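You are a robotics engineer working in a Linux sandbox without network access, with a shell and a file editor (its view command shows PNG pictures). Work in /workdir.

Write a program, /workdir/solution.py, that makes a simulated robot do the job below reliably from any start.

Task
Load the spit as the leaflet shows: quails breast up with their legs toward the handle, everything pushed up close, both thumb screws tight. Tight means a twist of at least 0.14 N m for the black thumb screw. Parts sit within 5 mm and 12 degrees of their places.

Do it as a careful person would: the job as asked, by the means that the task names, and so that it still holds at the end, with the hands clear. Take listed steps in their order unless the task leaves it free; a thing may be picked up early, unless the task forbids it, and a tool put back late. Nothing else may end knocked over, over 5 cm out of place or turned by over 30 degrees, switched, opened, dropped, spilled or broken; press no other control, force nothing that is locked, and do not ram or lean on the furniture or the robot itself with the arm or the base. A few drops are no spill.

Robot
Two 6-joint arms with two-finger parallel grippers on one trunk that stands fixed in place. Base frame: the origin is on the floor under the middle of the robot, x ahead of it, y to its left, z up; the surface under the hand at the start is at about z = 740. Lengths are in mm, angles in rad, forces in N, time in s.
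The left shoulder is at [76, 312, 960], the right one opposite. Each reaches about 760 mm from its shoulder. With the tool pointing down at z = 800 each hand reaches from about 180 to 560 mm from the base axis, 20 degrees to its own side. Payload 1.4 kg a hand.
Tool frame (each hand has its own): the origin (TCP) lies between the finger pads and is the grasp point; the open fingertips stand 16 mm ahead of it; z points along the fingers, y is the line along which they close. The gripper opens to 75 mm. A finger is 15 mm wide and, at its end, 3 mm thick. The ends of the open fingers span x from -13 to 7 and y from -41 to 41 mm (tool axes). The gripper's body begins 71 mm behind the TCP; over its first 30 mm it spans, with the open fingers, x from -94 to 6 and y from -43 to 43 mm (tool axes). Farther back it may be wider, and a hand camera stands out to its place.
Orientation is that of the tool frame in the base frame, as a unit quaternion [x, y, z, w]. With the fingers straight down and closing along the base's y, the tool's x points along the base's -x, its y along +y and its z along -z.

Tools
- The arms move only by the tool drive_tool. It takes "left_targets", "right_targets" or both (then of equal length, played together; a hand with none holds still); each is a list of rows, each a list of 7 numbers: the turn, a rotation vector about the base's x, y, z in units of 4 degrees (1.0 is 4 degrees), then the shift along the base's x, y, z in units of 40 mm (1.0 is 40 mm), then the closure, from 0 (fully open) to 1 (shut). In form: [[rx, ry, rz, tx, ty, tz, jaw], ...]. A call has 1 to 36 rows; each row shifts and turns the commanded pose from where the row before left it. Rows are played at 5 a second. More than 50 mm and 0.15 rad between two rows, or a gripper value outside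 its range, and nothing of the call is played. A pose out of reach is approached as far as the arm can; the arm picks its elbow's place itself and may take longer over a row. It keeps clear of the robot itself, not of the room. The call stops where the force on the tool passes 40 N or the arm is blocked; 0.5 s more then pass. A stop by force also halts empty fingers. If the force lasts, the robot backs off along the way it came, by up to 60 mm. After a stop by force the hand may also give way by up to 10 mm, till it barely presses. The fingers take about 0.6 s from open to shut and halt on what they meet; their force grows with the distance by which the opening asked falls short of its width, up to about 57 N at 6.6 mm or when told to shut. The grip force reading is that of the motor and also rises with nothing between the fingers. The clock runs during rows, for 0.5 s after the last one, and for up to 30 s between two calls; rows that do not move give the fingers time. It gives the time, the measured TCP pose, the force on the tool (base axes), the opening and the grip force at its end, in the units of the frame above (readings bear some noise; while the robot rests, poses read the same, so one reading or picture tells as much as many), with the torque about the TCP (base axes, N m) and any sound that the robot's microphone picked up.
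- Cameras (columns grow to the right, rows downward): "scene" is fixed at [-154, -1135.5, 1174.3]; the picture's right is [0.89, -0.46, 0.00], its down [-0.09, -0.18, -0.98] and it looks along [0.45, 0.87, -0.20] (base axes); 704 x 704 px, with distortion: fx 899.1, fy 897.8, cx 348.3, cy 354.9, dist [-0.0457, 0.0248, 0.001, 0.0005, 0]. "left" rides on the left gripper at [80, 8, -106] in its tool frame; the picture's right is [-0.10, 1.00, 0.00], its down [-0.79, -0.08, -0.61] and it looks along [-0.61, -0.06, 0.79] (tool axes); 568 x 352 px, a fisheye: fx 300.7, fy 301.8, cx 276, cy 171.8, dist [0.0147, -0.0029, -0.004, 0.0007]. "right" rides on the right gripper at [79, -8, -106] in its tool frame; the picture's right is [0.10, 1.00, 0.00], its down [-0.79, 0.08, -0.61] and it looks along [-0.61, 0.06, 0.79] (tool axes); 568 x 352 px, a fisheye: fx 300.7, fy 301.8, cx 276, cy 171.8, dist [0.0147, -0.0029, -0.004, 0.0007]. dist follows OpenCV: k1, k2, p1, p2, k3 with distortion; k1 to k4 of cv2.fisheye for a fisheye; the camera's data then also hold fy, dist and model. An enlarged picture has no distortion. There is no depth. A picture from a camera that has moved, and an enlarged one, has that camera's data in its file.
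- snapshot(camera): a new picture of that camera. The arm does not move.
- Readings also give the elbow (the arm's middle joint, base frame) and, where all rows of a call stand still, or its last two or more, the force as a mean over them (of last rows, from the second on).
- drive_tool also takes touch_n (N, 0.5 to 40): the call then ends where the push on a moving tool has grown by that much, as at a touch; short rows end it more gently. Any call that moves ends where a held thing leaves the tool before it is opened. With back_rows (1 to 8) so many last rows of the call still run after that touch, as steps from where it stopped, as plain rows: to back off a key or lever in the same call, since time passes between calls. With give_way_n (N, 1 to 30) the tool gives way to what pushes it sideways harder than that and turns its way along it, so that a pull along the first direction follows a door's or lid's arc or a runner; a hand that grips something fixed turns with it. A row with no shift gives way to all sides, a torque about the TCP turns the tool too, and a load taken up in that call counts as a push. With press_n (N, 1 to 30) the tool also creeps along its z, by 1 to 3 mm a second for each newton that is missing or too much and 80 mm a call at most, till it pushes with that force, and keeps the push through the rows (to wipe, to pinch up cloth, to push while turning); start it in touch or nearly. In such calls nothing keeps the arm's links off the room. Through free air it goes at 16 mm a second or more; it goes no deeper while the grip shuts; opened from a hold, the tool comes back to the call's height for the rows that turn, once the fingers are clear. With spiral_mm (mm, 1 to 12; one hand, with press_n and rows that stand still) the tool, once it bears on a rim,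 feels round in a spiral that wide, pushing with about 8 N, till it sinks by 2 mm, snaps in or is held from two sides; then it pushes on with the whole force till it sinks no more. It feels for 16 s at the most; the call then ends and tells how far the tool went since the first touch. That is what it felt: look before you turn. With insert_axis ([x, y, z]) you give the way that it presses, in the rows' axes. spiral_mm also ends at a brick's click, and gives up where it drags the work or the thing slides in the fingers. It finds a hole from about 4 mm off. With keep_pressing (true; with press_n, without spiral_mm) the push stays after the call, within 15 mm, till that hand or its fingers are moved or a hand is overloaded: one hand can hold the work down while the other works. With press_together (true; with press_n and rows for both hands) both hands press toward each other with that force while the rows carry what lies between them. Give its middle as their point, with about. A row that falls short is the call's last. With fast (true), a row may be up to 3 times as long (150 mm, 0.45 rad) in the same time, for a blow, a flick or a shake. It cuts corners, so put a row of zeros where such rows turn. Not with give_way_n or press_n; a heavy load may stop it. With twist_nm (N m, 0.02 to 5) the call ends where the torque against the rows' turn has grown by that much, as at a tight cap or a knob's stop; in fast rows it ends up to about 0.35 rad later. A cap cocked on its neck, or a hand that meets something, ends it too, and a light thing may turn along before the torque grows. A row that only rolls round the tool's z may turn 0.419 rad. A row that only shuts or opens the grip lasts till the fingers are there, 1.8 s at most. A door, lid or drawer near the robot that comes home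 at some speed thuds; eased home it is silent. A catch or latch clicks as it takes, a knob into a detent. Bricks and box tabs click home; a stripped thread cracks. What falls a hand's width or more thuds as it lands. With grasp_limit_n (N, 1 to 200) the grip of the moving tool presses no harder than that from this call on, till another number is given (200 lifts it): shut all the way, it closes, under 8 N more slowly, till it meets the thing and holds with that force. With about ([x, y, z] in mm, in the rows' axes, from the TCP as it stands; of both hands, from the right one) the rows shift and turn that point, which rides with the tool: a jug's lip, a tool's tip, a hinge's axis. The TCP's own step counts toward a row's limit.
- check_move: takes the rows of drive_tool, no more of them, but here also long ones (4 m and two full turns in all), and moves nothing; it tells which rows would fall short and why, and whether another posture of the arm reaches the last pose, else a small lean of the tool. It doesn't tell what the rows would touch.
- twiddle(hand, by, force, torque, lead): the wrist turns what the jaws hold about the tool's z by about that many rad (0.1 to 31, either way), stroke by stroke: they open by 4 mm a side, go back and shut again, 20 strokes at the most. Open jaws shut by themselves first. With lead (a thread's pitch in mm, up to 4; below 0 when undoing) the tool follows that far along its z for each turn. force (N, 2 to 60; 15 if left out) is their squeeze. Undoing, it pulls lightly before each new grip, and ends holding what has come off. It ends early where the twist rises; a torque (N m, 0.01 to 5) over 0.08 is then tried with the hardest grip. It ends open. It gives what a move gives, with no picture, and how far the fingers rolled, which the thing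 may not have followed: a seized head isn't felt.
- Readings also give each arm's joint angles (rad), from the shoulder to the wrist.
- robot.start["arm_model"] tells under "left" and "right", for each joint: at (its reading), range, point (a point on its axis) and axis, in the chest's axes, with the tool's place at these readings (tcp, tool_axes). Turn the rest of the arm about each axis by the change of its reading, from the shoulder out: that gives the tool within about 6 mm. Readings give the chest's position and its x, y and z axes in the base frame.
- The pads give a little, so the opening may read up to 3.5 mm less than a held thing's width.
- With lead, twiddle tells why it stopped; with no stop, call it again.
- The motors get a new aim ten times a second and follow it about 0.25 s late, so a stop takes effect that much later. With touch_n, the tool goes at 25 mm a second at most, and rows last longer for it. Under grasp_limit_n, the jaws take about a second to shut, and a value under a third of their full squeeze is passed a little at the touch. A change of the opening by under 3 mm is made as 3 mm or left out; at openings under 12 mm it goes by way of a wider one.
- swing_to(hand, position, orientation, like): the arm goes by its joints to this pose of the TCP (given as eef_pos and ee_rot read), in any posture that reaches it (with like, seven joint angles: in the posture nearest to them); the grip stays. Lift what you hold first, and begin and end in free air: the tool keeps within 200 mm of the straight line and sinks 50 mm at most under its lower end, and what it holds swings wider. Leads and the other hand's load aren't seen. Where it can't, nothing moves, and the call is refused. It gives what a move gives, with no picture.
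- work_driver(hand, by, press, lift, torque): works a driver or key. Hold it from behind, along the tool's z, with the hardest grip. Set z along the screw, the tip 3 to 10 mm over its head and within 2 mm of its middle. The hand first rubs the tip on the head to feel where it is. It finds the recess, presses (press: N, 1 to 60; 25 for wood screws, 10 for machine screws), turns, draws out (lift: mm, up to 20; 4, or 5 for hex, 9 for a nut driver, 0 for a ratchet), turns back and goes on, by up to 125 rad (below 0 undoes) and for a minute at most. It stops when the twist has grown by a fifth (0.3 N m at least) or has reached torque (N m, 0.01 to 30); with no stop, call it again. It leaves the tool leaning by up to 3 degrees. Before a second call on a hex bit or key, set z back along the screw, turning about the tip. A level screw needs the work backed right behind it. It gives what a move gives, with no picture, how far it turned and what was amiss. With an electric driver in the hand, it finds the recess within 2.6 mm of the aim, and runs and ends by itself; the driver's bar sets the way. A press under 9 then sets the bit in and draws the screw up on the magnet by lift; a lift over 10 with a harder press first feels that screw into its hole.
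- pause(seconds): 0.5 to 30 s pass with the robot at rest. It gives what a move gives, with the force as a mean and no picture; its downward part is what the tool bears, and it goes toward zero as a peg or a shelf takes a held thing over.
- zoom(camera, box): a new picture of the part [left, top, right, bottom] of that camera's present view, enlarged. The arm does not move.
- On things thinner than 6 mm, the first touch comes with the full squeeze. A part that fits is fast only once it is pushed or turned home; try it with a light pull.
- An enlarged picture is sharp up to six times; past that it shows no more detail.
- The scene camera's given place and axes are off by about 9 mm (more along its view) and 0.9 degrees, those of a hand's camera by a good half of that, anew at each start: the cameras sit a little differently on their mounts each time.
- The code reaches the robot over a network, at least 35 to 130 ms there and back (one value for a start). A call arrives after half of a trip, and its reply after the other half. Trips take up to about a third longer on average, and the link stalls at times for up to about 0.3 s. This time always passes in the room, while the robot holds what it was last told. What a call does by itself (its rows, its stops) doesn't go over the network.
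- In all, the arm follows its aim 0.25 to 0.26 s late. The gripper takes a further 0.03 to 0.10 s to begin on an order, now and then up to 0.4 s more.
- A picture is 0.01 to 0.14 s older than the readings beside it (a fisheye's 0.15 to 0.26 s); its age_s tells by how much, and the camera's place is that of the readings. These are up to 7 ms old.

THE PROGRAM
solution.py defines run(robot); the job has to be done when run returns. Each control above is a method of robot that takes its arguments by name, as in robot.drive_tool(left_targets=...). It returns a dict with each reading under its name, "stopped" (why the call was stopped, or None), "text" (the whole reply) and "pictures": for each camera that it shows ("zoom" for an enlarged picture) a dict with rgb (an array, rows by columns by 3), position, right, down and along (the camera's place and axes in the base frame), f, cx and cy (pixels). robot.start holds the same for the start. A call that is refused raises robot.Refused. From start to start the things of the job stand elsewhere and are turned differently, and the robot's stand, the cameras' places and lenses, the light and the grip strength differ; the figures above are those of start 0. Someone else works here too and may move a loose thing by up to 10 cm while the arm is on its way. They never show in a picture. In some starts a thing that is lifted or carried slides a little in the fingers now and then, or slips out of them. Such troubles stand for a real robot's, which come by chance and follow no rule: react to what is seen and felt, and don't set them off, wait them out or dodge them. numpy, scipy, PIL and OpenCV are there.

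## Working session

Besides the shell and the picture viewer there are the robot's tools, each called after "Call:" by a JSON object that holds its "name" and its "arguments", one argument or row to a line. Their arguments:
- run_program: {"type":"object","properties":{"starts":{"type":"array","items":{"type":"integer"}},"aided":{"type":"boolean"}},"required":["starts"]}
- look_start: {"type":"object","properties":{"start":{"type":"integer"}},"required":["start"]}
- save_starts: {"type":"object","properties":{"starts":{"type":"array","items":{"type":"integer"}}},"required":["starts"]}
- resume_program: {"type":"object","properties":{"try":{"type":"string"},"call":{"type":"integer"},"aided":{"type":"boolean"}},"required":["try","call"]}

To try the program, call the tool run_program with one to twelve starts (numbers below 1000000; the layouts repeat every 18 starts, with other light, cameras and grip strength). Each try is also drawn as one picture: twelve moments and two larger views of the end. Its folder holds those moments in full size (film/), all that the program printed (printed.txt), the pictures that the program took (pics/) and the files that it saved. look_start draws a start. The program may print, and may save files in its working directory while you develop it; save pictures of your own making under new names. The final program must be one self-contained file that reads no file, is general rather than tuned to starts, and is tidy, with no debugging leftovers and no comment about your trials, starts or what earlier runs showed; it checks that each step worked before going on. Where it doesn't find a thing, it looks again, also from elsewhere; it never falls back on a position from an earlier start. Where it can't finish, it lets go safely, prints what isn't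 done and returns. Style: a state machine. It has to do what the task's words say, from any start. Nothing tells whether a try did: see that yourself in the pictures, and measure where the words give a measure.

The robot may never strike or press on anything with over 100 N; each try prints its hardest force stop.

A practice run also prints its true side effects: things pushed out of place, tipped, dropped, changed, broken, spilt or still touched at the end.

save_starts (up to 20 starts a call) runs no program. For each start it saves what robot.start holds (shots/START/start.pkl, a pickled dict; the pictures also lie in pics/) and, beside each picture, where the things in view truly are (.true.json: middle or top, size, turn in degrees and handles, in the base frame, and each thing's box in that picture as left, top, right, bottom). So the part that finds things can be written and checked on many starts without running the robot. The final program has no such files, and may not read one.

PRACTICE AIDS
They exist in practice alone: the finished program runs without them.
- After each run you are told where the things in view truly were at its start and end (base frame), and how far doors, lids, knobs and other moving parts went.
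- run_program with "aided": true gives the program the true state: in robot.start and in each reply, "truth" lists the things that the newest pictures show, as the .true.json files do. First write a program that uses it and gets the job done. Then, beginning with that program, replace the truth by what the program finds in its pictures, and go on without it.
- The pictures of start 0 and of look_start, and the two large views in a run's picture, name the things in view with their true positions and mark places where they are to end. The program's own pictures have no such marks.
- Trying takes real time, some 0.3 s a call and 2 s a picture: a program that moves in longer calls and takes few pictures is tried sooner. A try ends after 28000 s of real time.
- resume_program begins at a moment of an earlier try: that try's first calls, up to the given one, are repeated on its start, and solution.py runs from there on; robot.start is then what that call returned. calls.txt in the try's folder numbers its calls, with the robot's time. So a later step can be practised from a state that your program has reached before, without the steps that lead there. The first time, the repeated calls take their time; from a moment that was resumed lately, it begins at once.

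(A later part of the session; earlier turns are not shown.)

```bash
cd /workdir && cat src/k_rod.py src/l_screws.py
```

```text
# ---------------------------------------------------------------------------
# Working along the rod (s: mm from the collar)
# ---------------------------------------------------------------------------
Step = collections.namedtuple("Step", "name seat flip entry")
Step.__doc__ = """entry: how far before its seat a part meets the tines or the quail before it."""
LEAFLET_STEPS = [Step("bearing", 12, UNTURNED, 0), Step("end fork", 35, UNTURNED, 0), Step("quail", 93, UNTURNED, 35),
                 Step("double fork", 147, UNTURNED, 20), Step("quail", 201, UNTURNED, 35),
                 Step("double fork", 255, UNTURNED, 20), Step("quail", 309, UNTURNED, 35),
                 Step("end fork", 367, HALF_TURN, 20), Step("handle", 428, UNTURNED, 0)]
QUAIL_REAR_WALLS, QUAIL_SAG, TIPPED = 29.0, 1.5, 0.2


class Loader(Finder):
    """Threading parts onto the rod and pushing them home."""

    def __init__(self, robot):
        super().__init__(robot)
        self.loaded = []

    @property
    def along(self):
        return self.rod.T[:3, 0]

    def slot(self, s, aside=0.0, height=0.0):
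        return self.rod.T @ pose(None, (s, aside, height))

    def on_rod(self, T):
        return inverse(self.rod.T) @ T

    def station(self, T):
        return self.on_rod(T)[0, 3]

    def roll(self, T):
        return np.arcsin(self.on_rod(T)[2, 1])

    def across_sight(self, eye):
        return unit(np.cross(eye - self.rod.place, self.along))

    def rod_error(self, view, s, covers):
        """How far across the line of sight a view shows the rod from its known place."""
        stations = np.arange(max(s - 130, 2), min(s + 130, self.length - POINT_LENGTH), 1.5)
        across, shifts = self.across_sight(view.eye), np.arange(-22, 23) * 0.25
        eye, scores, lines = apply(inverse(self.rod.T), view.eye), -0.004 * shifts ** 2, 0
        for corner in square(0, 4, 4):
            points = apply(self.rod.T, stations[:, None] * EX + corner)
            keep = view.shows(view.project(points), 4) & ((eye * corner).max() > 20)
            for thing in covers:
                keep[keep] = ~thing.hides(points[keep], view.eye, 1.5)
            if keep.sum() >= 7:
                pixels = view.project(points[keep, None] + shifts[:, None] * across)
                normals = unit(view.project(points[keep] + self.along) - view.project(points[keep]))[:, ::-1] * [1, -1]
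                slopes = sample(view.slopes(max(0.9, 0.3 * view.scale(points[keep].mean(0)))), pixels)
                strength = norm(np.einsum("nskc,nk->nsc", slopes.reshape(*pixels.shape, 3), normals))
                crest = strength / np.maximum(cv2.dilate(strength, np.ones((1, 7), np.uint8)), 1e-6)
                scores += (crest ** 2 * strength ** 2 / (strength ** 2 + FAINT_EDGE ** 2)).mean(0)
                lines += 1
        return across * shifts[scores.argmax()] * (lines > 1 and scores.max() > 0.45 * lines)

    def sight(self, arm, threaded):
        """Measures where the held part is against the rod, and takes the difference into the grasp."""
        view = self.check_hold(arm, may_pivot=not threaded)
        T = arm.held_pose
        T = shifted(T, -self.rod_error(view, self.station(T), self.loaded + [Thing("", arm.held.shape, T)]))
        if threaded:
            inward = np.cross(self.along, self.across_sight(view.eye))
            T = shifted(T, inward * (-0.8 * QUAIL_SAG - self.on_rod(T)[2, 3]) / inward[2])
        arm.grasp = inverse(T) @ arm.tool

    def anchor(self, arm):
        """Takes into the grasp that the rod runs through the middle of the held part."""
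        T = arm.held_pose
        arm.grasp = inverse(pose(T[:3, :3], self.slot(self.station(T))[:3, 3])) @ arm.tool

    def stops(self, step):
        """Where a part waits before the point, and where it is safely on the rod."""
        lead = -apply(step.flip, kind_of(step.name).shape.corners)[:, 0].min()
        return self.length + lead + 22, max(self.length - 32, step.seat)

    def can_pass(self, arm, tool, width, name, margin=0.09):
        """Whether a hand at work on the rod reaches a pose, can draw back from it, and clears what lies on the table."""
        ignored = [thing for thing in self.world.things if thing.low[2] > TABLE + 40 or thing is arm.held or
                   (name == "handle" and thing.name in PARTS)]
        return all(arm.reach(backed(tool, back), margin) is not None for back in (0, 25)) and \
            self.world.gap(hand_at(tool, width + 8), ignored, 5.0) > 2.5

    def rod_mounts(self, step):
        kind, mounts = kind_of(step.name), []
        waiting, safe = self.stops(step)
        for arm, option in itertools.product(self.arms, kind.mounts):
            if all(self.can_pass(arm, self.slot(s) @ option.T, option.width, step.name, 0.1)
                   for s in np.linspace(waiting, safe - 8, 4)):
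                flips = [step.flip @ alike for alike in kind.alike]
                mounts += [Mount(arm, option._replace(T=inverse(flip) @ option.T), flip) for flip in flips]
        return mounts

    def thread(self, arm, step, flip):
        """Brings the held part over the rod's point."""
        waiting, safe = self.stops(step)
        mouth = self.length + kind_of(step.name).half
        self.go(arm, self.slot(waiting) @ flip @ arm.grasp)
        for lift, roll in ((0, 0), (2.5, 0.1), (-2.5, -0.1)):
            arm.glide(self.slot(mouth + 9) @ flip @ arm.grasp)
            self.sight(arm, False)
            start = self.slot(mouth + 5, 0, lift) @ pose(turn(roll * EX)) @ flip @ arm.grasp
            arm.glide(start, 5)
            arm.settle(start, 1.3, 4, [self.along])
            if arm.slide(start, -self.along, 28, 4, 10) > 24:
                arm.slide(self.slot(mouth - 23) @ flip @ arm.grasp, -self.along, mouth - 23 - safe, 6, 25)
                if self.station(arm.held_pose) < safe + 15:
                    return
        if step.name == "handle":  # Its outside does not tell how its square socket lies: the other way, then.
            arm.grasp = pose(turn(np.pi / 4 * EX)) @ arm.grasp
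        raise Trouble("the %s does not go onto the rod" % step.name)

    def farthest(self, arm, option, width, name, s, goal):
        """How far toward the goal an arm can take a grip, given in the rod's frame."""
        while s > goal and self.can_pass(arm, self.slot(max(s - 4, goal)) @ option, width, name):
            s -= 4
        return max(s, goal)

    def best_reach(self, thing, options, s, goal):
        """The arm and the grip that get a part farthest toward the goal, and how far that is."""
        skip, ranked = [self.rod, thing] + self.loaded, []
        for arm, option in itertools.product(self.arms, options):
            cost = grip_cost(self.world, arm, self.slot(s), option, skip)
            if np.isfinite(cost):
                end = self.farthest(arm, option.T, option.width, thing.name, s, goal)
                if self.world.gap(hand_at(self.slot(end) @ option.T, option.width + 8), skip, 3.0) > 2:
                    ranked.append((cost + 0.04 * (end - goal) + (end > goal), len(ranked), arm, option, end))
        if not ranked or min(ranked)[4] > max(s - 8, goal):
            raise Trouble("no hand reaches the %s on the rod" % thing.name)
        return min(ranked)[2:]

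    def regrip(self, thing, step, flip):
        """Takes hold of a part that is on the rod; returns the arm."""
        seen, s, soft = thing.T, self.station(thing.T), step.name == "quail"
        arm, option, _ = self.best_reach(thing, kind_of(step.name).mounts, s, min(s, step.seat - 6))
        option = option._replace(T=inverse(flip) @ option.T, spare=18 if soft or s > step.seat + 22 else 9)
        thing.put(self.slot(s, *self.on_rod(seen)[1:3, 3] * soft) @ flip)
        self.take(arm, thing, option, look=False)
        if soft:
            arm.grasp = inverse(seen) @ arm.tool
            self.sight(arm, True)
        else:
            arm.grasp = option.T
        return arm

    def upright(self, arm, flip):
        """The held part's turn in the rod's frame, set straight; a quail that has tipped keeps its roll."""
        roll = self.roll(arm.held_pose)
        return pose(turn(roll * EX)) if arm.held.name == "quail" and abs(roll) > TIPPED else flip

    def carry(self, arm, step, flip):
        """Takes the held part along the rod; tells whether this hand can go on to its seat."""
        soft, s = step.name == "quail", self.station(arm.held_pose)
        if not soft:
            self.anchor(arm)
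        elif abs(self.roll(arm.held_pose)) > TIPPED:
            return False
        end = self.farthest(arm, flip @ arm.grasp, arm.width, step.name, s, step.seat - 6)
        stop = max(end, step.seat + (step.entry + 8 if step.entry else -6 if step.name == "handle" else 16))
        if s > stop + 3:
            arm.slide(self.slot(s, 0, -QUAIL_SAG * soft) @ flip @ arm.grasp, -self.along, s - stop, 6, free=s - step.seat)
        return end <= step.seat + (-2 if soft else 6) and self.station(arm.held_pose) < stop + 10

    def tines_aside(self, distance):
        """How far to the side the last part loaded points, at a distance behind its middle."""
        T = self.on_rod(self.loaded[-1].T)
        return T[1, 3] * (self.loaded[-1].name == "quail") + distance * T[1, 0] / T[0, 0]

    def spike(self, arm, step):
        """Pushes the held quail onto the tines before it and up to its seat, feeling to both sides if need be."""
        first, aside = step.seat + step.entry + 6, 0.0
        if self.station(arm.held_pose) > first - 16:
            for offset in (0, 2.2, -2.2, 4.4, -4.4, 1.1, -1.1, 6.6, -6.6):
                aim = self.slot(first, self.tines_aside(44) + offset, -QUAIL_SAG)
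                arm.glide(aim @ arm.grasp, 6)
                if offset in (0, 4.4, 1.1):
                    self.sight(arm, True)
                arm.settle(aim @ arm.grasp, 0.9, 4, [self.along, EZ])
                if arm.slide(aim @ arm.grasp, -self.along, 22, 3, 11) > 18:
                    aside = 0.5 * offset
                    break
            else:
                raise Trouble("the tines do not go into the quail")
        arm.grasp = pose(None, aside * EY) @ arm.grasp
        s = self.station(arm.held_pose)
        arm.slide(self.slot(s, 0, -QUAIL_SAG) @ arm.grasp, -self.along, s - step.seat + 8, 4, 12)

    def stab(self, arm, step, flip):
        """Pushes the held fork's tines into the quail before it, as far as the finger between them allows."""
        first = step.seat + step.entry + 6
        for offset in (0, 2, -2, 4, -4, 1, -1):
            pointing = pose(turn(-np.clip((self.tines_aside(QUAIL_REAR_WALLS) + offset) / 42, -0.12, 0.12) * EZ - 0.015 * EY))
            self.anchor(arm)
            arm.glide(self.slot(first) @ pointing @ flip @ arm.grasp, 6)
            self.anchor(arm)
            start = self.slot(first) @ pointing @ flip @ arm.grasp
            arm.settle(start, 0.9, 4, self.rod.T[:3, :3].T)
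            self.anchor(arm)
            start = self.slot(first) @ pointing @ flip @ arm.grasp
            if arm.slide(start, -self.along, first - step.seat - 7, 3, 10) > first - step.seat - 12:
                return
        raise Trouble("the tines do not go into the quail")

    def leave_on_rod(self, arm, flip, seated):
        """Lets go of a part on the rod. A quail tips unless it is first set down on the rod's middle."""
        soft = arm.held.name == "quail"
        if soft:
            arm.glide(shifted(arm.tool, -2.5 * EZ), 3, load=np.r_[np.zeros(5), -1.0])
            if not seated:
                self.sight(arm, True)
            s, _, height = self.on_rod(arm.held_pose)[:3, 3]
            goal = self.slot(s, -0.8 * arm.tool[:3, 2] @ self.rod.T[:3, 1], height) @ self.upright(arm, flip) @ arm.grasp
            if norm(difference(goal, arm.tool)[3:]) > 3:
                arm.glide(goal, 4)
            arm.settle(goal, 1.2, 3, [self.along])
        self.let_go(arm, 22 if soft else 6 if seated else 10)

    def push_home(self, thing, step, flip, force):
        """Pushes a part along the rod with the tips of the shut fingers until it stops."""
        for _ in range(3):
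            s = self.station(thing.T) + 8
            arm, option, end = self.best_reach(thing, fingertips(step.name), s, step.seat - 9)
            start = self.slot(s) @ option.T
            self.use(arm, 0)
            self.go(arm, backed(start, 25))
            arm.glide(start, 8)
            arm.settle(start, 1.5, 3, [self.along])
            got = arm.slide(start, -self.along, s - end, force, 12, free=s - step.seat - 3)
            thing.put(self.slot(s - got) @ flip)
            arm.withdraw(7 * self.along - 4 * arm.tool[:3, 2])
            arm.withdraw(-25 * arm.tool[:3, 2])
            if got < s - end - 3 or end < step.seat - 4:
                return

    def measure_on_rod(self, things, reach=8):
        """Looks at neighbouring parts on the rod; the last of them may be reach mm from where it is thought to be."""
        ends = [self.station(things[0].T) - kind_of(things[0].name).half,
                self.station(things[-1].T) + kind_of(things[-1].name).half]
        middle, size = self.slot(np.mean(ends))[:3, 3], ends[1] - ends[0] + 60 + 2 * reach
        covers = list(dict.fromkeys(self.loaded + things))
        views = self.close_views(middle, size, 2, covers + [self.rod], wishes=[unit(self.rod.T[:3, 1] - 1.1 * EZ), -EZ])
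        for view in views:
            view.T = shifted(view.T, -self.rod_error(view, np.mean(ends), covers))
        for thing in things[::-1]:
            soft, seen = thing.name == "quail", self.on_rod(thing.T)
            flip = max((a @ b for a in (UNTURNED, HALF_TURN) for b in QUARTER_ROLLS), key=lambda T: np.trace(T.T @ seen))
            guesses = [self.slot(seen[0, 3], -15 * roll * soft, -QUAIL_SAG * soft) @ pose(turn(yaw * EZ) @ turn(roll * EX)) @ flip
                       for yaw in (0, -0.08, 0.08) for roll in ((0, -0.4, 0.4) if soft else (0,))]
            self.world.screen(views, thing.place, view_size(thing) / 2, [thing] + [self.rod] * soft)
            T, found = locate(thing.name, guesses, grid([reach, 4 * soft, 0], 1.0) @ self.rod.T[:3, :3].T, views,
                              (0.1, 0.02, 0.07, 4, 3 if soft else 0.5, 1 if soft else 0.5))
            if found < 0.75 * kind_of(thing.name).sure:
                raise Missing("the %s is not seen on the rod" % thing.name)
            thing.put(T)

    def sits_level(self, thing):
        T = self.on_rod(thing.T)
        return thing.name != "quail" or (abs(self.roll(thing.T)) < TIPPED and abs(T[1, 3]) < 3.8 and abs(T[1, 0]) < 0.14)


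# ---------------------------------------------------------------------------
# The thumb screws
# ---------------------------------------------------------------------------
LEAD_IN, THREAD_TRAVEL, PITCH = 3.5, 4.7, 0.8
AZIMUTHS = np.arange(-16, 16) * np.pi / 16


class Screwer(Loader):
    """Standing the thumb screws in the end forks' bosses and turning them tight."""

    def screw_mounts(self, world, fork):
        kind, mounts = kind_of("screw"), []
        for arm, option in itertools.product(self.arms, kind.mounts):
            if self.best_azimuth(world, arm, fork, option)[0] < 4:
                mounts += [Mount(arm, option._replace(T=inverse(flip) @ option.T), flip) for flip in kind.alike]
        return mounts

    def best_azimuth(self, world, arm, fork, option):
        """The cost of standing a screw in the fork's boss from the best side, and that side."""
        knob, skip = apply(fork.T, (0, 0, BOSS_TOP + SCREW_REACH)), (fork, arm.held)
        low, high = ([grip_cost(world, arm, standing(knob + lift * EZ, azimuth), option, skip) for azimuth in AZIMUTHS]
                     for lift in (-LEAD_IN, 16))
        costs = np.maximum(low, np.maximum(np.roll(high, 2), np.roll(high, -2)))
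        return costs.min(), AZIMUTHS[costs.argmin()]

    def find_boss(self, fork, views, held, spread):
        """Measures an end fork from views taken by the hand that holds a screw."""
        for view, screw in zip(self.world.screen(views, fork.place, 40, [fork, held[0]]), held[1]):
            view.screens.append(screw)
        T, found = locate(fork.name, [fork.T], grid([4, 2, 2], 1.0) @ fork.T[:3, :3].T, views, spread)
        if found < 0.3:
            raise Trouble("the end fork's boss is not seen")
        return T

    def insert(self, arm, fork, flip):
        """Stands the held screw in the fork's boss."""
        cost, azimuth = self.best_azimuth(self.world, arm, fork, Grip(flip @ arm.grasp, arm.width, 0))
        if not np.isfinite(cost):
            raise Trouble("the screw is not held well for the boss")
        top = apply(fork.T, BOSS_TOP * EZ)

        def over(height, swing=0.0):
            return standing(top + (SCREW_REACH + height) * EZ, azimuth + swing) @ flip @ arm.grasp

        def look():
            views.append(arm.zoom(top, 80))
            screws.append(Thing("", SCREW, arm.held_pose))

        views, screws = [], []
        for swing in (0.4, -0.4, 0.0):
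            self.go(arm, over(16, swing))
            look()
        T = self.find_boss(fork, views, (arm.held, screws), (0.05, 0.01, 0.05, 3, 2, 2))
        top = apply(T, BOSS_TOP * EZ)
        outward = np.array([np.cos(azimuth), np.sin(azimuth), 0])
        for offset in (0, 1.2, -1.2, 2.4, -2.4, 0.6, -0.6, 1.8, -1.8, 3.4, -3.4):
            arm.glide(over(4), 5)
            self.check_hold(arm)
            look()
            seen = apply(self.find_boss(fork, views[-1:], (arm.held, screws[-1:]), (0.02, 0.01, 0.02, 2, 1, 2)), BOSS_TOP * EZ)
            top = seen + outward * (outward @ (top - seen))
            start = shifted(over(2), offset * outward)
            arm.settle(start, 0.6, 6, [EZ])
            if arm.slide(start, -EZ, 4.5 + LEAD_IN, 1.5, 3) > 2 + 0.6 * LEAD_IN:
                return
        raise Trouble("the screw does not go into the boss")

    def measure_screw(self, screw, fork):
        """Looks at a screw in its boss and returns how deep its tip is in."""
        views = self.views_of(screw, 3)
        T, found = locate("screw", [screw.T], grid([5, 5, 6], 1.0), views, (0.01, 0.1, 0.1, 3, 3, 3))
        if found < kind_of("screw").sure:
            raise Missing("the screw does not stand in its boss")
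        screw.put(T)
        self.world.screen(views, fork.place, 40, [fork])
        T, found = locate(fork.name, [fork.T], grid([4, 2, 2], 1.0) @ fork.T[:3, :3].T, views, (0.08, 0.02, 0.05, 3, 2, 2))
        if found > 0.3:
            fork.put(T)
        return BOSS_TOP - apply(inverse(fork.T) @ screw.T, SCREW_REACH * EX)[2]

    def best_swing(self, screw, fork):
        """The arm, the grip and the azimuths of the longest clear stroke round the knob."""
        strokes = []
        for arm, tilt in itertools.product(self.arms, (0.15, 0.3, 0.5, 0.7, 0.9, 1.1)):
            option, run = knob_grip(tilt)._replace(spare=12), []
            for azimuth in np.r_[AZIMUTHS[::-1], AZIMUTHS[::-1] - 2 * np.pi]:
                T = standing(screw.place - 2 * EZ, azimuth)
                run = run + [azimuth] if grip_cost(self.world, arm, T, option, (screw, fork)) < 3 else []
                strokes.append((min(len(run), 15) - 4 * tilt, len(strokes), arm, option, run[-15:]))
        _, _, arm, option, run = max(strokes)
        if len(run) < 4:
            raise Trouble("no hand can turn the screw")
        return arm, option, run[0], run[-1]

    def tighten(self, screw, fork, strokes=60):
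        """Turns a screw stroke by stroke, until it twice holds against the twist."""
        arm, option, first, last = self.best_swing(screw, fork)
        knob, held_up = screw.place.copy(), 0

        def arc(start, end, step):
            return [arm.reach(standing(knob, start + (end - start) * share) @ option.T, 0.0)
                    for share in eased(abs(end - start) / step)]

        def azimuth():
            y = arm.tool[:3, 1]
            return first - (first + 1 - np.arctan2(-y[0], y[1])) % (2 * np.pi) + 1

        self.use(arm, option.width + option.spare)
        self.go(arm, backed(standing(knob, first) @ option.T, APPROACH))
        arm.glide(standing(knob, first) @ option.T, 8)
        for _ in range(strokes):
            arm.settle(standing(knob, first) @ option.T, 1.0, 3, [EZ])
            arm.set_fingers(0, grasp_limit_n=30)
            if abs(arm.width + 1 - option.width) > 3:
                raise Trouble("the fingers missed the screw's knob")
            arm.follow(arc(first, max(last, first - 0.8), 0.05) if held_up else arc(first, last, 0.1), twist_nm=0.25)
            turned_by = first - azimuth()
            held_up = (held_up + 1 if turned_by < 0.5 else 1) if arm.stopped else 0
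            knob[2] = max(knob[2] - PITCH * turned_by / (2 * np.pi), screw.place[2] - THREAD_TRAVEL)
            arm.set_fingers(option.width + option.spare)
            if not arm.in_step:
                arm.regain_aim()
            if held_up == 2:
                break
            arm.follow(arc(azimuth(), first, 0.125))
        screw.put(pose(screw.T[:3, :3], knob))
        arm.withdraw(-35 * arm.tool[:3, 2])
        return held_up == 2
```

```bash
cd /workdir && cat src/m_job.py exp_common.py exp9.py build.sh
```

```text
# ---------------------------------------------------------------------------
# The job as a state machine: each state is a method that returns the next state
# ---------------------------------------------------------------------------
class Job(Screwer):
    def __init__(self, robot):
        super().__init__(robot)
        self.views = self.part = self.arm = self.flip = None
        self.robot, self.screws, self.counts = robot, [], collections.Counter()

    @property
    def step(self):
        return LEAFLET_STEPS[len(self.loaded)] if len(self.loaded) < len(LEAFLET_STEPS) else None

    @property
    def fork(self):
        """The end fork that gets the next screw."""
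        return [thing for thing in self.loaded if thing.name == "end fork"][len(self.screws)]

    def loose(self, *names):
        return [thing for thing in self.world.named(*names) if thing not in self.loaded + self.screws]

    def finished_world(self):
        world = copy.copy(self.world)
        world.things = world.things + [Thing(step.name, kind_of(step.name).shape, self.slot(step.seat) @ step.flip)
                                       for step in LEAFLET_STEPS[len(self.loaded):]]
        return world

    def mounts_for(self, name):
        """The grips for the next part of a kind."""
        if name == "screw":
            world = self.finished_world()
            forks = [thing for thing in world.named("end fork") if thing.low[2] > TABLE + 40]
            return self.screw_mounts(world, max(forks, key=lambda fork: fork.place[1] * (-1 if self.screws else 1)))
        return self.rod_mounts(next(step for step in LEAFLET_STEPS[len(self.loaded):] if step.name == name))

    def ways_to_move(self, thing):
        """Grips for carrying a part or, where these are poor, a way to drag it out from under the rod."""
        takes = sorted(itertools.islice(ways_to_take(self.world, self.arms, thing), 24), key=lambda take: take.cost)[:8]
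        if thing.name == "quail" or (takes and takes[0].cost < 3.2):
            return takes, None
        outward = -self.rod.T[:3, 1]
        drags = itertools.islice(ways_to_drag(self.world, self.arms, thing, outward), 20)
        return takes, min((drag for drag in drags if not takes or drag.shift @ outward > 30),
                          key=lambda drag: drag.cost, default=None)

    def transfer(self, thing, mounts):
        """Lays a part where, and how, it can be taken for the spit, or at least drags it nearer."""
        takes, drag = self.ways_to_move(thing)
        if drag:
            self.drag(drag.arm, thing, drag.tool, drag.shift)
        elif takes:
            take, T = plan_transfer(self.world, self.finished_world(), takes, thing, mounts)
            self.lift(take.arm, thing, take.grip)
            self.put_down(take.arm, T)
        else:
            raise Trouble("no hand gets at the %s" % thing.name)

    def gets_shut_in(self, thing):
        """Whether the loaded spit would put a part out of reach."""
        if thing.name == "bearing" or thing.gap(Thing("", ROD, shifted(self.rod.T, -60 * EZ)), 110.0) >= 110:
            return False
        later = self.finished_world()
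        return best_mount(later, thing, thing.T, self.mounts_for(thing.name))[0] > 3 and \
            not any(take.cost < 2.7 for take in itertools.islice(ways_to_take(later, self.arms, thing), 12))

    def on_spit(self, T):
        """Whether the part at work, at T, is on the rod or, for a screw, in its boss."""
        if self.part.name == "screw":
            return self.step is None and norm(apply(T, (SCREW_REACH - 4) * EX) - apply(self.fork.T, BOSS_TOP * EZ)) < 3.5
        s, *aside = self.on_rod(T)[:3, 3]
        return norm(aside) < 16 and s < self.length - 8

    def free_hands(self):
        """Leaves what a hand holds on the spit, or lays it on the table, and draws the hand back."""
        for arm in self.arms:
            if not arm.in_step:
                arm.regain_aim()
            if arm.held and self.on_spit(arm.held_pose):
                self.let_go(arm, 12)
            elif arm.held:
                s, *aside = self.on_rod(arm.held_pose)[:3, 3]
                arm.withdraw(max(self.length + 70 - s, 1) * self.along if norm(aside) < 16 else 12 * EZ)
                takes = [Take(0, arm, Grip(arm.grasp, arm.width, 0, 11))]
                self.put_down(arm, plan_transfer(self.world, self.world, takes, arm.held, self.mounts_for(arm.held.name))[1])
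            elif self.world.arm_gap(arm, arm.q) < 10:
                arm.set_fingers(min(max(arm.opening, arm.width + 10), FULL_OPENING))
                arm.withdraw(-APPROACH * arm.tool[:3, 2])

    def set_level(self, quail):
        """Sets a loaded quail back on the middle of the rod."""
        self.arm = self.regrip(quail, LEAFLET_STEPS[self.loaded.index(quail)], UNTURNED)
        self.leave_on_rod(self.arm, UNTURNED, False)

    def count(self, what, limit):
        """Counts how often something is tried at the present step."""
        key = what, len(self.loaded), len(self.screws)
        self.counts[key] += 1
        if self.counts[key] > limit:
            raise Stuck("too many tries to " + what)
        return self.counts[key]

    def enter(self, state):
        """Runs one state and returns the next."""
        try:
            try:
                return getattr(self, state)()
            except (Trouble, self.robot.Refused) as trouble:
                print("Trouble in state %s: %s" % (state, trouble))
                if isinstance(trouble, Dropped):
                    self.upset.add(self.part.name)
                self.count("recover", 8)
                return "recover"
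        except Stuck as reason:
            print("Giving up:", reason)
            return "give_up"

    # -- states
    def survey(self):
        self.views = self.look_round()
        return "find_parts"

    def find_parts(self):
        self.take_stock(self.chart_table(self.views), trusting=True)
        self.views = None
        self.level()
        self.measure_rod()
        return "search" if self.lacking() else "clear"

    def search(self):
        self.look_again()
        if self.lacking():
            raise Missing("not found: " + ", ".join(self.lacking()))
        return "clear"

    def clear(self):
        """Moves a part that the loaded spit would put out of reach, the nearest first."""
        for thing in sorted(self.loose(*PARTS), key=lambda thing: thing.place[0]) if self.step else ():
            if self.counts[thing] < 5 and self.gets_shut_in(thing) and any(self.ways_to_move(thing)):
                self.part = thing
                self.counts[thing] += 1
                self.observe(thing)
                self.transfer(thing, self.mounts_for(thing.name))
                return "clear"
        return "fetch"

    def fetch(self):
        """Takes the next part with a grip that will do for the spit."""
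        if len(self.screws) == 2:
            return "finish"
        name = self.step.name if self.step else "screw"
        mounts = self.mounts_for(name)
        if not mounts:
            raise Trouble("no hand can bring the %s to the spit" % name)
        self.part = part = min(self.loose(name), key=lambda thing: min(best_mount(self.world, thing, thing.T, mounts)[0], 5))
        for patience in (3.5, 4.5, np.inf, np.inf):
            self.observe(part)
            cost, mount = best_mount(self.world, part, part.T, mounts)
            if cost < patience:
                self.arm, self.flip = mount.arm, mount.flip
                self.lift(self.arm, part, mount.grip)
                self.check_hold(self.arm)
                return "mount" if self.step else "set_screw"
            self.transfer(part, mounts)
        raise Trouble("the %s does not come to lie within reach" % name)

    def mount(self):
        self.thread(self.arm, self.step, self.flip)
        return "advance"

    def advance(self):
        """Takes the held part as far along the rod as this hand can."""
        step, arm = self.step, self.arm
        arrives = self.carry(arm, step, self.flip)
        if arrives and step.name == "quail":
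            self.spike(arm, step)
        elif arrives and step.entry:
            self.stab(arm, step, self.flip)
        self.leave_on_rod(arm, self.flip, arrives)
        if step.name in ("quail", "handle"):
            return "inspect"
        return "change_hands" if step.entry and not arrives else "push"

    def change_hands(self):
        self.count("take the part along the rod", 7)
        self.arm = self.regrip(self.part, self.step, self.flip)
        return "advance"

    def push(self):
        self.push_home(self.part, self.step, self.flip, min(5 * self.count("push the part home", 6), 25))
        return "inspect"

    def inspect(self):
        """Looks where the part sits on the rod and decides what it still needs."""
        step, part = self.step, self.part
        before = self.loaded[-1:] if self.station(part.T) < step.seat + 50 else []
        self.measure_on_rod(before + [part])
        short = self.station(part.T) - step.seat
        if before:
            short -= self.station(before[0].T) - LEAFLET_STEPS[len(self.loaded) - 1].seat
        if before and not self.sits_level(before[0]):
            self.count("level the quail", 4)
            self.set_level(before[0])
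            return "inspect"
        if short < 1.7 + 0.6 * self.count("seat the part", 12) and self.sits_level(part):
            self.loaded.append(part)
            return "clear" if self.step else "review"
        return "change_hands" if step.name == "quail" or (step.entry and short > 12) else "push"

    def review(self):
        """Before the screws lock the forks: do all the quails still sit level?"""
        for quail in self.loaded[6:1:-2]:
            self.measure_on_rod([quail], 4)
            while not self.sits_level(quail):
                self.count("level the quail", 6)
                self.set_level(quail)
                self.measure_on_rod([quail], 4)
        return "fetch"

    def set_screw(self):
        self.insert(self.arm, self.fork, self.flip)
        self.let_go(self.arm, 14)
        return "turn_screw"

    def turn_screw(self):
        self.measure_screw(self.part, self.fork)
        if not self.tighten(self.part, self.fork):
            raise Trouble("the screw does not get tight")
        if self.measure_screw(self.part, self.fork) < LEAD_IN + THREAD_TRAVEL - 1.5:
            raise Trouble("the screw is not all the way in")
        self.screws.append(self.part)
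        return "fetch"

    def recover(self):
        """After a trouble: frees the hands and finds out what has become of the part at work."""
        if self.rod is None or self.views:
            return "survey"
        self.free_hands()
        part = self.part
        if part not in self.loose(*PARTS):
            return "search" if self.lacking() else "review" if part in self.loaded[8:] else "clear"
        try:
            if not self.on_spit(part.T):
                if part.low[2] > TABLE + 15:
                    part.put(settled(part.name, part.T))
                self.observe(part, 3)
                return "clear"
            if self.step:
                self.measure_on_rod([part], 30)
                return "inspect"
            self.measure_screw(part, self.fork)
            return "turn_screw"
        except Missing:
            self.world.things.remove(part)
            self.look_near(part.place)
            return "search" if self.lacking() else "clear"

    def give_up(self):
        for attempt in (self.free_hands, self.lower_and_open, self.finish):
            with contextlib.suppress(Trouble, self.robot.Refused):
                attempt()
        left = [step.name for step in LEAFLET_STEPS[len(self.loaded):]] + ["thumb screw"] * (2 - len(self.screws))
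        print("Not done:", ", ".join(left) or "drawing the hands back")

    def lower_and_open(self):
        for arm in self.arms:
            if arm.held:
                arm.slide(arm.tool, -EZ, arm.tool[2, 3] - TABLE, 2.0)
                self.let_go(arm, 12)

    def finish(self):
        for arm in self.arms:
            self.world.travel(arm, PARKED)


def run(robot):
    job, state = Job(robot), "survey"
    while state:
        state = job.enter(state)

import pickle,time,os,sys,glob,traceback
np.set_printoptions(precision=1,suppress=True,linewidth=220,formatter={'float_kind':lambda x:'%.1f'%x})
def flat(p,yaw): return pose(turn([0,0,yaw]),p)
def show(T): return '%s x%s z%s'%(T[:3,3],np.round(T[:3,0]*57.3,1),np.round(T[:3,2]*57.3,1))
def dif(A,B):
    d=difference(A,B); return 'r%s d%s'%(d[:3]*57.3,d[3:])
def overlay(v,items=()):
    im=v.rgb[...,::-1].copy()
    for shape,T in items:
        for a in edges_in_view(shape,T,v)[1]: cv2.circle(im,tuple(int(x) for x in a*8),8,(0,0,255),-1,cv2.LINE_AA,3)
    return im
def pic(name,v,items=()): cv2.imwrite(name+'.png',overlay(v,items))
def montage(ims,n=3,size=400,name='m.png'):
    m=[cv2.resize(cv2.imread(i) if isinstance(i,str) else i if isinstance(i,np.ndarray) else i.rgb[...,::-1],(size,size)) for i in ims]; m+=[m[0]*0]*(-len(m)%n)
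    cv2.imwrite(name,np.vstack([np.hstack(m[i:i+n]) for i in range(0,len(m),n)]))
SPENT=collections.defaultdict(lambda:np.zeros(3)); LOG=[]; ROBOT=[None]
def log(*a):
    r=ROBOT[0]
    with open('log.txt','a') as f: print('%4d'%(r.calls if r else 0),*a,file=f)
class Proxy:
    def __init__(s,r,calls=0): s.r=r; s.calls=calls; s.start=r.start; s.Refused=r.Refused; s.last=s.read=r.start; s.truth=r.start.get('truth',[]); ROBOT[0]=s
    def __getattr__(s,n):
        f=getattr(s.r,n)
        def g(**k):
            s.calls+=1; t0=time.time(); before=s.last.get('time',0); s.last=f(**k); SPENT[n]+=np.array([1,time.time()-t0,s.last.get('time',before)-before])
            if 'left_width' in s.last: s.read=s.last
            if s.last.get('truth'): s.truth=s.last['truth']
            odd={a:b for a,b in s.last.items() if (a=='stopped' and b) or 'reach' in a or 'sound' in a or 'hear' in a}
            if odd: log('!!',n,str(odd)[:250])
            return s.last
        return g
def save(path,obj):
    class P(pickle.Pickler):
        def persistent_id(s,o):
            if isinstance(o,Proxy): return 'robot'
            if isinstance(o,type) and globals().get(o.__name__) is o: return o.__name__
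            if isinstance(o,Shape):
                for k,v in globals().items():
                    if v is o: return k
    with open(path,'wb') as f: P(f,2).dump(obj)
def load_state(path,robot=None):
    class U(pickle.Unpickler):
        def persistent_load(s,p): return robot if p=='robot' else globals()[p]
    return U(open(path,'rb')).load()
def key_of(r): return '%.1f_%d'%(r['time'],round(sum(r['left_joint angles'])*1e3+sum(r['right_joint angles'])*1e3))
def checkpoint(robot,name,state):
    r=robot.last if 'left_joint angles' in robot.last else robot.pause(seconds=.5)
    save('/workdir/state/%s.pkl'%key_of(r),(robot.calls,state)); log('CHECK',name,'call',robot.calls,'t',r['time'])
def restore(robot):
    p=Proxy(robot)
    if robot.start['time']<1: return p,None
    path='/workdir/state/%s.pkl'%key_of(robot.start)
    if not os.path.exists(path):
        path=min(glob.glob('/workdir/state/*.pkl'),key=lambda f:abs(float(os.path.basename(f).split('_')[0])-robot.start['time'])+.1*abs(int(f[:-4].split('_')[1])-int(key_of(robot.start).split('_')[1]))); print('nearest',path,key_of(robot.start))
    p.calls,state=load_state(path,p); return p,state
TRUE_NAME={'bearing':'bearing','end fork':'end fork','double fork':'double','quail':'raw quail','handle':'handle','screw':'black'}
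EEF={0:(248.3,483.6),1:(290.1,418.7),2:(265.7,457.6),3:(290.6,410.6),4:(247.5,479.0),5:(289.2,425.9),6:(303.5,134.8),7:(273.7,456.1),8:(298.5,155.8),9:(308.0,303.0),10:(272.8,440.9),11:(282.5,424.5),12:(270.3,446.4),13:(259.7,461.7),14:(293.0,410.8),15:(295.4,159.8),16:(275.2,447.1),17:(279.7,427.4)}
def which_start(robot): return next((k for k,p in EEF.items() if norm(np.subtract(robot.start['left_eef_pos'][:2],p))<.3),-1)
def true_of(name,P):
    c=[t for t in ROBOT[0].truth if TRUE_NAME.get(name,name) in t['name']]
    return min(c,key=lambda t:norm(np.array(t['centre'])-P)) if c else None
def true_near(name,P):
    c=[t for t in ROBOT[0].truth if TRUE_NAME.get(name,name) in t['name']] if ROBOT[0] else []
    if not c: return ''
    t=min(c,key=lambda t:norm(np.array(t['centre'])-P)); return 'TRUE %s y%d t%d'%([int(x) for x in t['centre']],t['yaw'],t['tilt'])
def spy():
    G=globals()
    def wrap(owner,name,after):
        f=owner[name] if isinstance(owner,dict) else getattr(owner,name)
        def g(*a,**k):
            t0=time.time(); r=f(*a,**k); after(r,time.time()-t0,*a,**k); return r
        owner.__setitem__(name,g) if isinstance(owner,dict) else setattr(owner,name,g)
    def located(r,dt,name,guesses,shifts,views,spread):
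        T,f=r; who=sys._getframe(2).f_code.co_name
        if who not in('fit_at_spot','take_stock') or (len(guesses)<9 and f>.35 and len(views)<4): log(' ',who,name,'%.2f'%f,T[:3,3],'y%.1f'%np.degrees(np.arctan2(T[1,0],T[0,0])),dif(inverse(guesses[len(guesses)//2*(who=='fit_at_spot')])@T,np.eye(4)),true_near(name,T[:3,3]))
        if len(views)>3: return
        thin=[copy.copy(v) for v in views]
        for v in thin: v.rgb=None; v.blind=np.packbits(v.blind)
        if hasattr(views[0],'call') and (who!='fit_at_spot' or len(guesses)<9): save('f%04d_%s_%s.pkl'%(ROBOT[0].calls,who,name[:2]),dict(name=name,guesses=guesses,shifts=shifts.astype(np.float32),views=thin,spread=spread,T=T,f=f,truth=true_near(name,T[:3,3])))
        if who=='fit_at_spot' and (len(guesses)>9 or f<.4): return
        cv2.imwrite('f%04d_%s.jpg'%(ROBOT[0].calls,who),np.hstack([cv2.resize(overlay(v,[(kind_of(name).shape,T)]),(400,400)) for v in views[:3]]))
    wrap(G,'locate',located)
    wrap(Arm,'_view',lambda v,dt,*a:setattr(v,'call',ROBOT[0].calls))
    wrap(Arm,'slide',lambda r,dt,arm,start,d,dist,limit,*a,**k:log('  slide',arm.name,'%.1f/%.1f'%(r,dist),dif(arm.tool,shifted(start,r*d)),arm.width))
    wrap(Arm,'settle',lambda r,dt,arm,goal,tol=1,*a,**k:log('  settle miss %.1f'%r,dif(arm.tool,goal),sys._getframe(2).f_code.co_name) if r>1.5*tol else 0)
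    wrap(Loader,'rod_error',lambda r,dt,*a:log('  rod_error',r))
    wrap(Loader,'sight',lambda r,dt,j,arm,th:log('  sight',show(j.on_rod(arm.held_pose)),'roll %.0f'%(57.3*j.roll(arm.held_pose))))
    wrap(Loader,'best_reach',lambda r,dt,j,thing,o,s,goal:log('  best_reach',r[0].name,show(r[1].T),'from %.0f to %.0f goal %.0f'%(s,r[2],goal),'%.1fs'%dt))
    wrap(G,'plan_transfer',lambda r,dt,*a:log('  transfer',r[0].arm.name,'c%.1f'%r[0].cost,show(r[0].grip.T),'to',show(r[1]),'%.1fs'%dt))
    wrap(Hands,'take',lambda r,dt,j,arm,thing,o,**k:log('  took',arm.name,thing.name,arm.width,show(o.T)))
    wrap(G,'best_mount',lambda r,dt,*a:log('  best_mount %.1f'%r[0],a[1].name,a[1].place) if sys._getframe(2).f_code.co_name in('fetch','clear') else 0)
    wrap(Finder,'identify',lambda r,dt,j,spot,names,vs:log('  identify',len(vs),spot[:2],len(names),'%.2f %.2f'%r[:2],r[2].name,r[2].place) if r[0]>.4 or len(vs)==3 else 0)
    wrap(Finder,'measure_rod',lambda r,dt,j:log('  rod',show(j.rod.T),j.length))
    wrap(Loader,'measure_on_rod',lambda r,dt,j,ts,*a:[log('  on rod',t.name,show(j.on_rod(t.T)),'roll %.0f'%(57.3*j.roll(t.T)),true_near(t.name,t.place)) for t in ts])
    wrap(Screwer,'measure_screw',lambda r,dt,j,t,f:log('  sunk %.1f'%r,show(t.T),show(f.T),true_near('screw',t.place)))
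    wrap(Screwer,'best_swing',lambda r,dt,*a:log('  swing',r[0].name,show(r[1].T),r[2:],'%.1fs'%dt))
    wrap(Screwer,'best_azimuth',lambda r,dt,*a:log('  azimuth',r) if sys._getframe(2).f_code.co_name=='insert' else 0)
    wrap(Hands,'drag',lambda r,dt,j,arm,t,tool,sh:log('  dragged',t.name,arm.name,show(tool),sh,t.place))
    follow=Arm.follow
    def followed(arm,path,*a,**k):
        b=arm.tool; before=arm.motors; pred=arm.lag.copy(); follow(arm,path,*a,**k)
        with open('lag.txt','a') as f: print(ROBOT[0].calls,arm.side,int(k.get('load') is not None or bool(a) or bool(arm.stopped)),int(arm.held is not None),len(path),*('%.4f'%x for x in np.r_[before,arm.motors,arm.aim,arm.way,path[-1],arm.q,arm.strain]),sys._getframe(1).f_code.co_name,sys._getframe(2).f_code.co_name,file=f)
        if 'twist_nm' in k: log('  stroke',dif(arm.tool,b),arm.torque*100,arm.width,arm.stopped)
    Arm.follow=followed
    let_go=Hands.let_go
    def letting(j,arm,spare):
        t=arm.held; up=t.name=='quail' and j.rod and j.on_spit(arm.held_pose)
        log('  let_go',t.name,show(j.on_rod(arm.held_pose)))
        if up and ROBOT[0].truth: ROBOT[0].snapshot(camera=arm.name); log('    before',true_near(t.name,arm.held_pose[:3,3]),'rod',j.rod.place,j.slot(j.station(arm.held_pose))[:3,3])
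        let_go(j,arm,spare)
        if up and ROBOT[0].truth: ROBOT[0].snapshot(camera=arm.name); log('    after',true_near(t.name,t.place))
    Hands.let_go=letting
    trouble=Trouble.__init__
    def troubled(e,*a):
        trouble(e,*a); log('TROUBLE',type(e).__name__,*a,[f.name for f in traceback.extract_stack()[-9:-1] if f.name not in('g','enter','run')])
    Trouble.__init__=troubled
View.__setstate__=lambda s,d:s.__dict__.update({k:v for k,v in d.items() if k not in('_slopes','maps')})

STOP_AT=None; MAX_TROUBLES=4; SHORT=[[272.8, 440.9, 1009.6],[247.5, 479.0, 1010.8],[265.7, 457.6, 1010.6]]; LIMIT=6300
def shorten():
    global LEAFLET_STEPS
    log('SHORT'); del LEAFLET_STEPS[2:7]
    LEAFLET_STEPS[2]=LEAFLET_STEPS[2]._replace(entry=0)
    def push(self):
        if len(self.loaded)==2: return 'inspect'
        self.push_home(self.part,self.step,self.flip,min(5*self.count("push the part home",6),25)); return 'inspect'
    def inspect(self,old=Job.inspect):
        if len(self.loaded)<2: return old(self)
        self.measure_on_rod(self.loaded[2:]+[self.part]); self.loaded.append(self.part); return 'fetch'
    Job.push,Job.inspect=push,inspect
def run(robot):
    spy(); robot,saved=restore(robot)
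    job,state=saved or (Job(robot),'survey')
    if not saved: job.short=any(norm(np.subtract(robot.start['left_eef_pos'],p))<.3 for p in SHORT)
    if job.short: shorten()
    troubles=0; T0=time.time()
    try:
      while state and state!=STOP_AT:
        t0=time.time(); log('STATE',state,job.step.name if job.step else 'screw')
        state=job.enter(state); troubles+=state=='recover'
        if state not in('find_parts','finish',None): checkpoint(robot,'%s (%.0fs)'%(state,time.time()-t0),(job,state))
        if troubles>MAX_TROUBLES or time.time()-T0>LIMIT: print('cut off'); break
    except Exception: print(traceback.format_exc()[-500:]); log(traceback.format_exc())
    finally: log('SPENT %.0f'%(time.time()-T0),time.process_time(),dict(SPENT)); print('loaded',len(job.loaded),'screws',len(job.screws))
#!/bin/bash
# lib.py = library + development helpers; solution.py = that + an experiment file
cd /workdir; cat src/[a-z]_*.py exp_common.py > lib.py; cat lib.py $1 > solution.py; python3 -m py_compile solution.py
```

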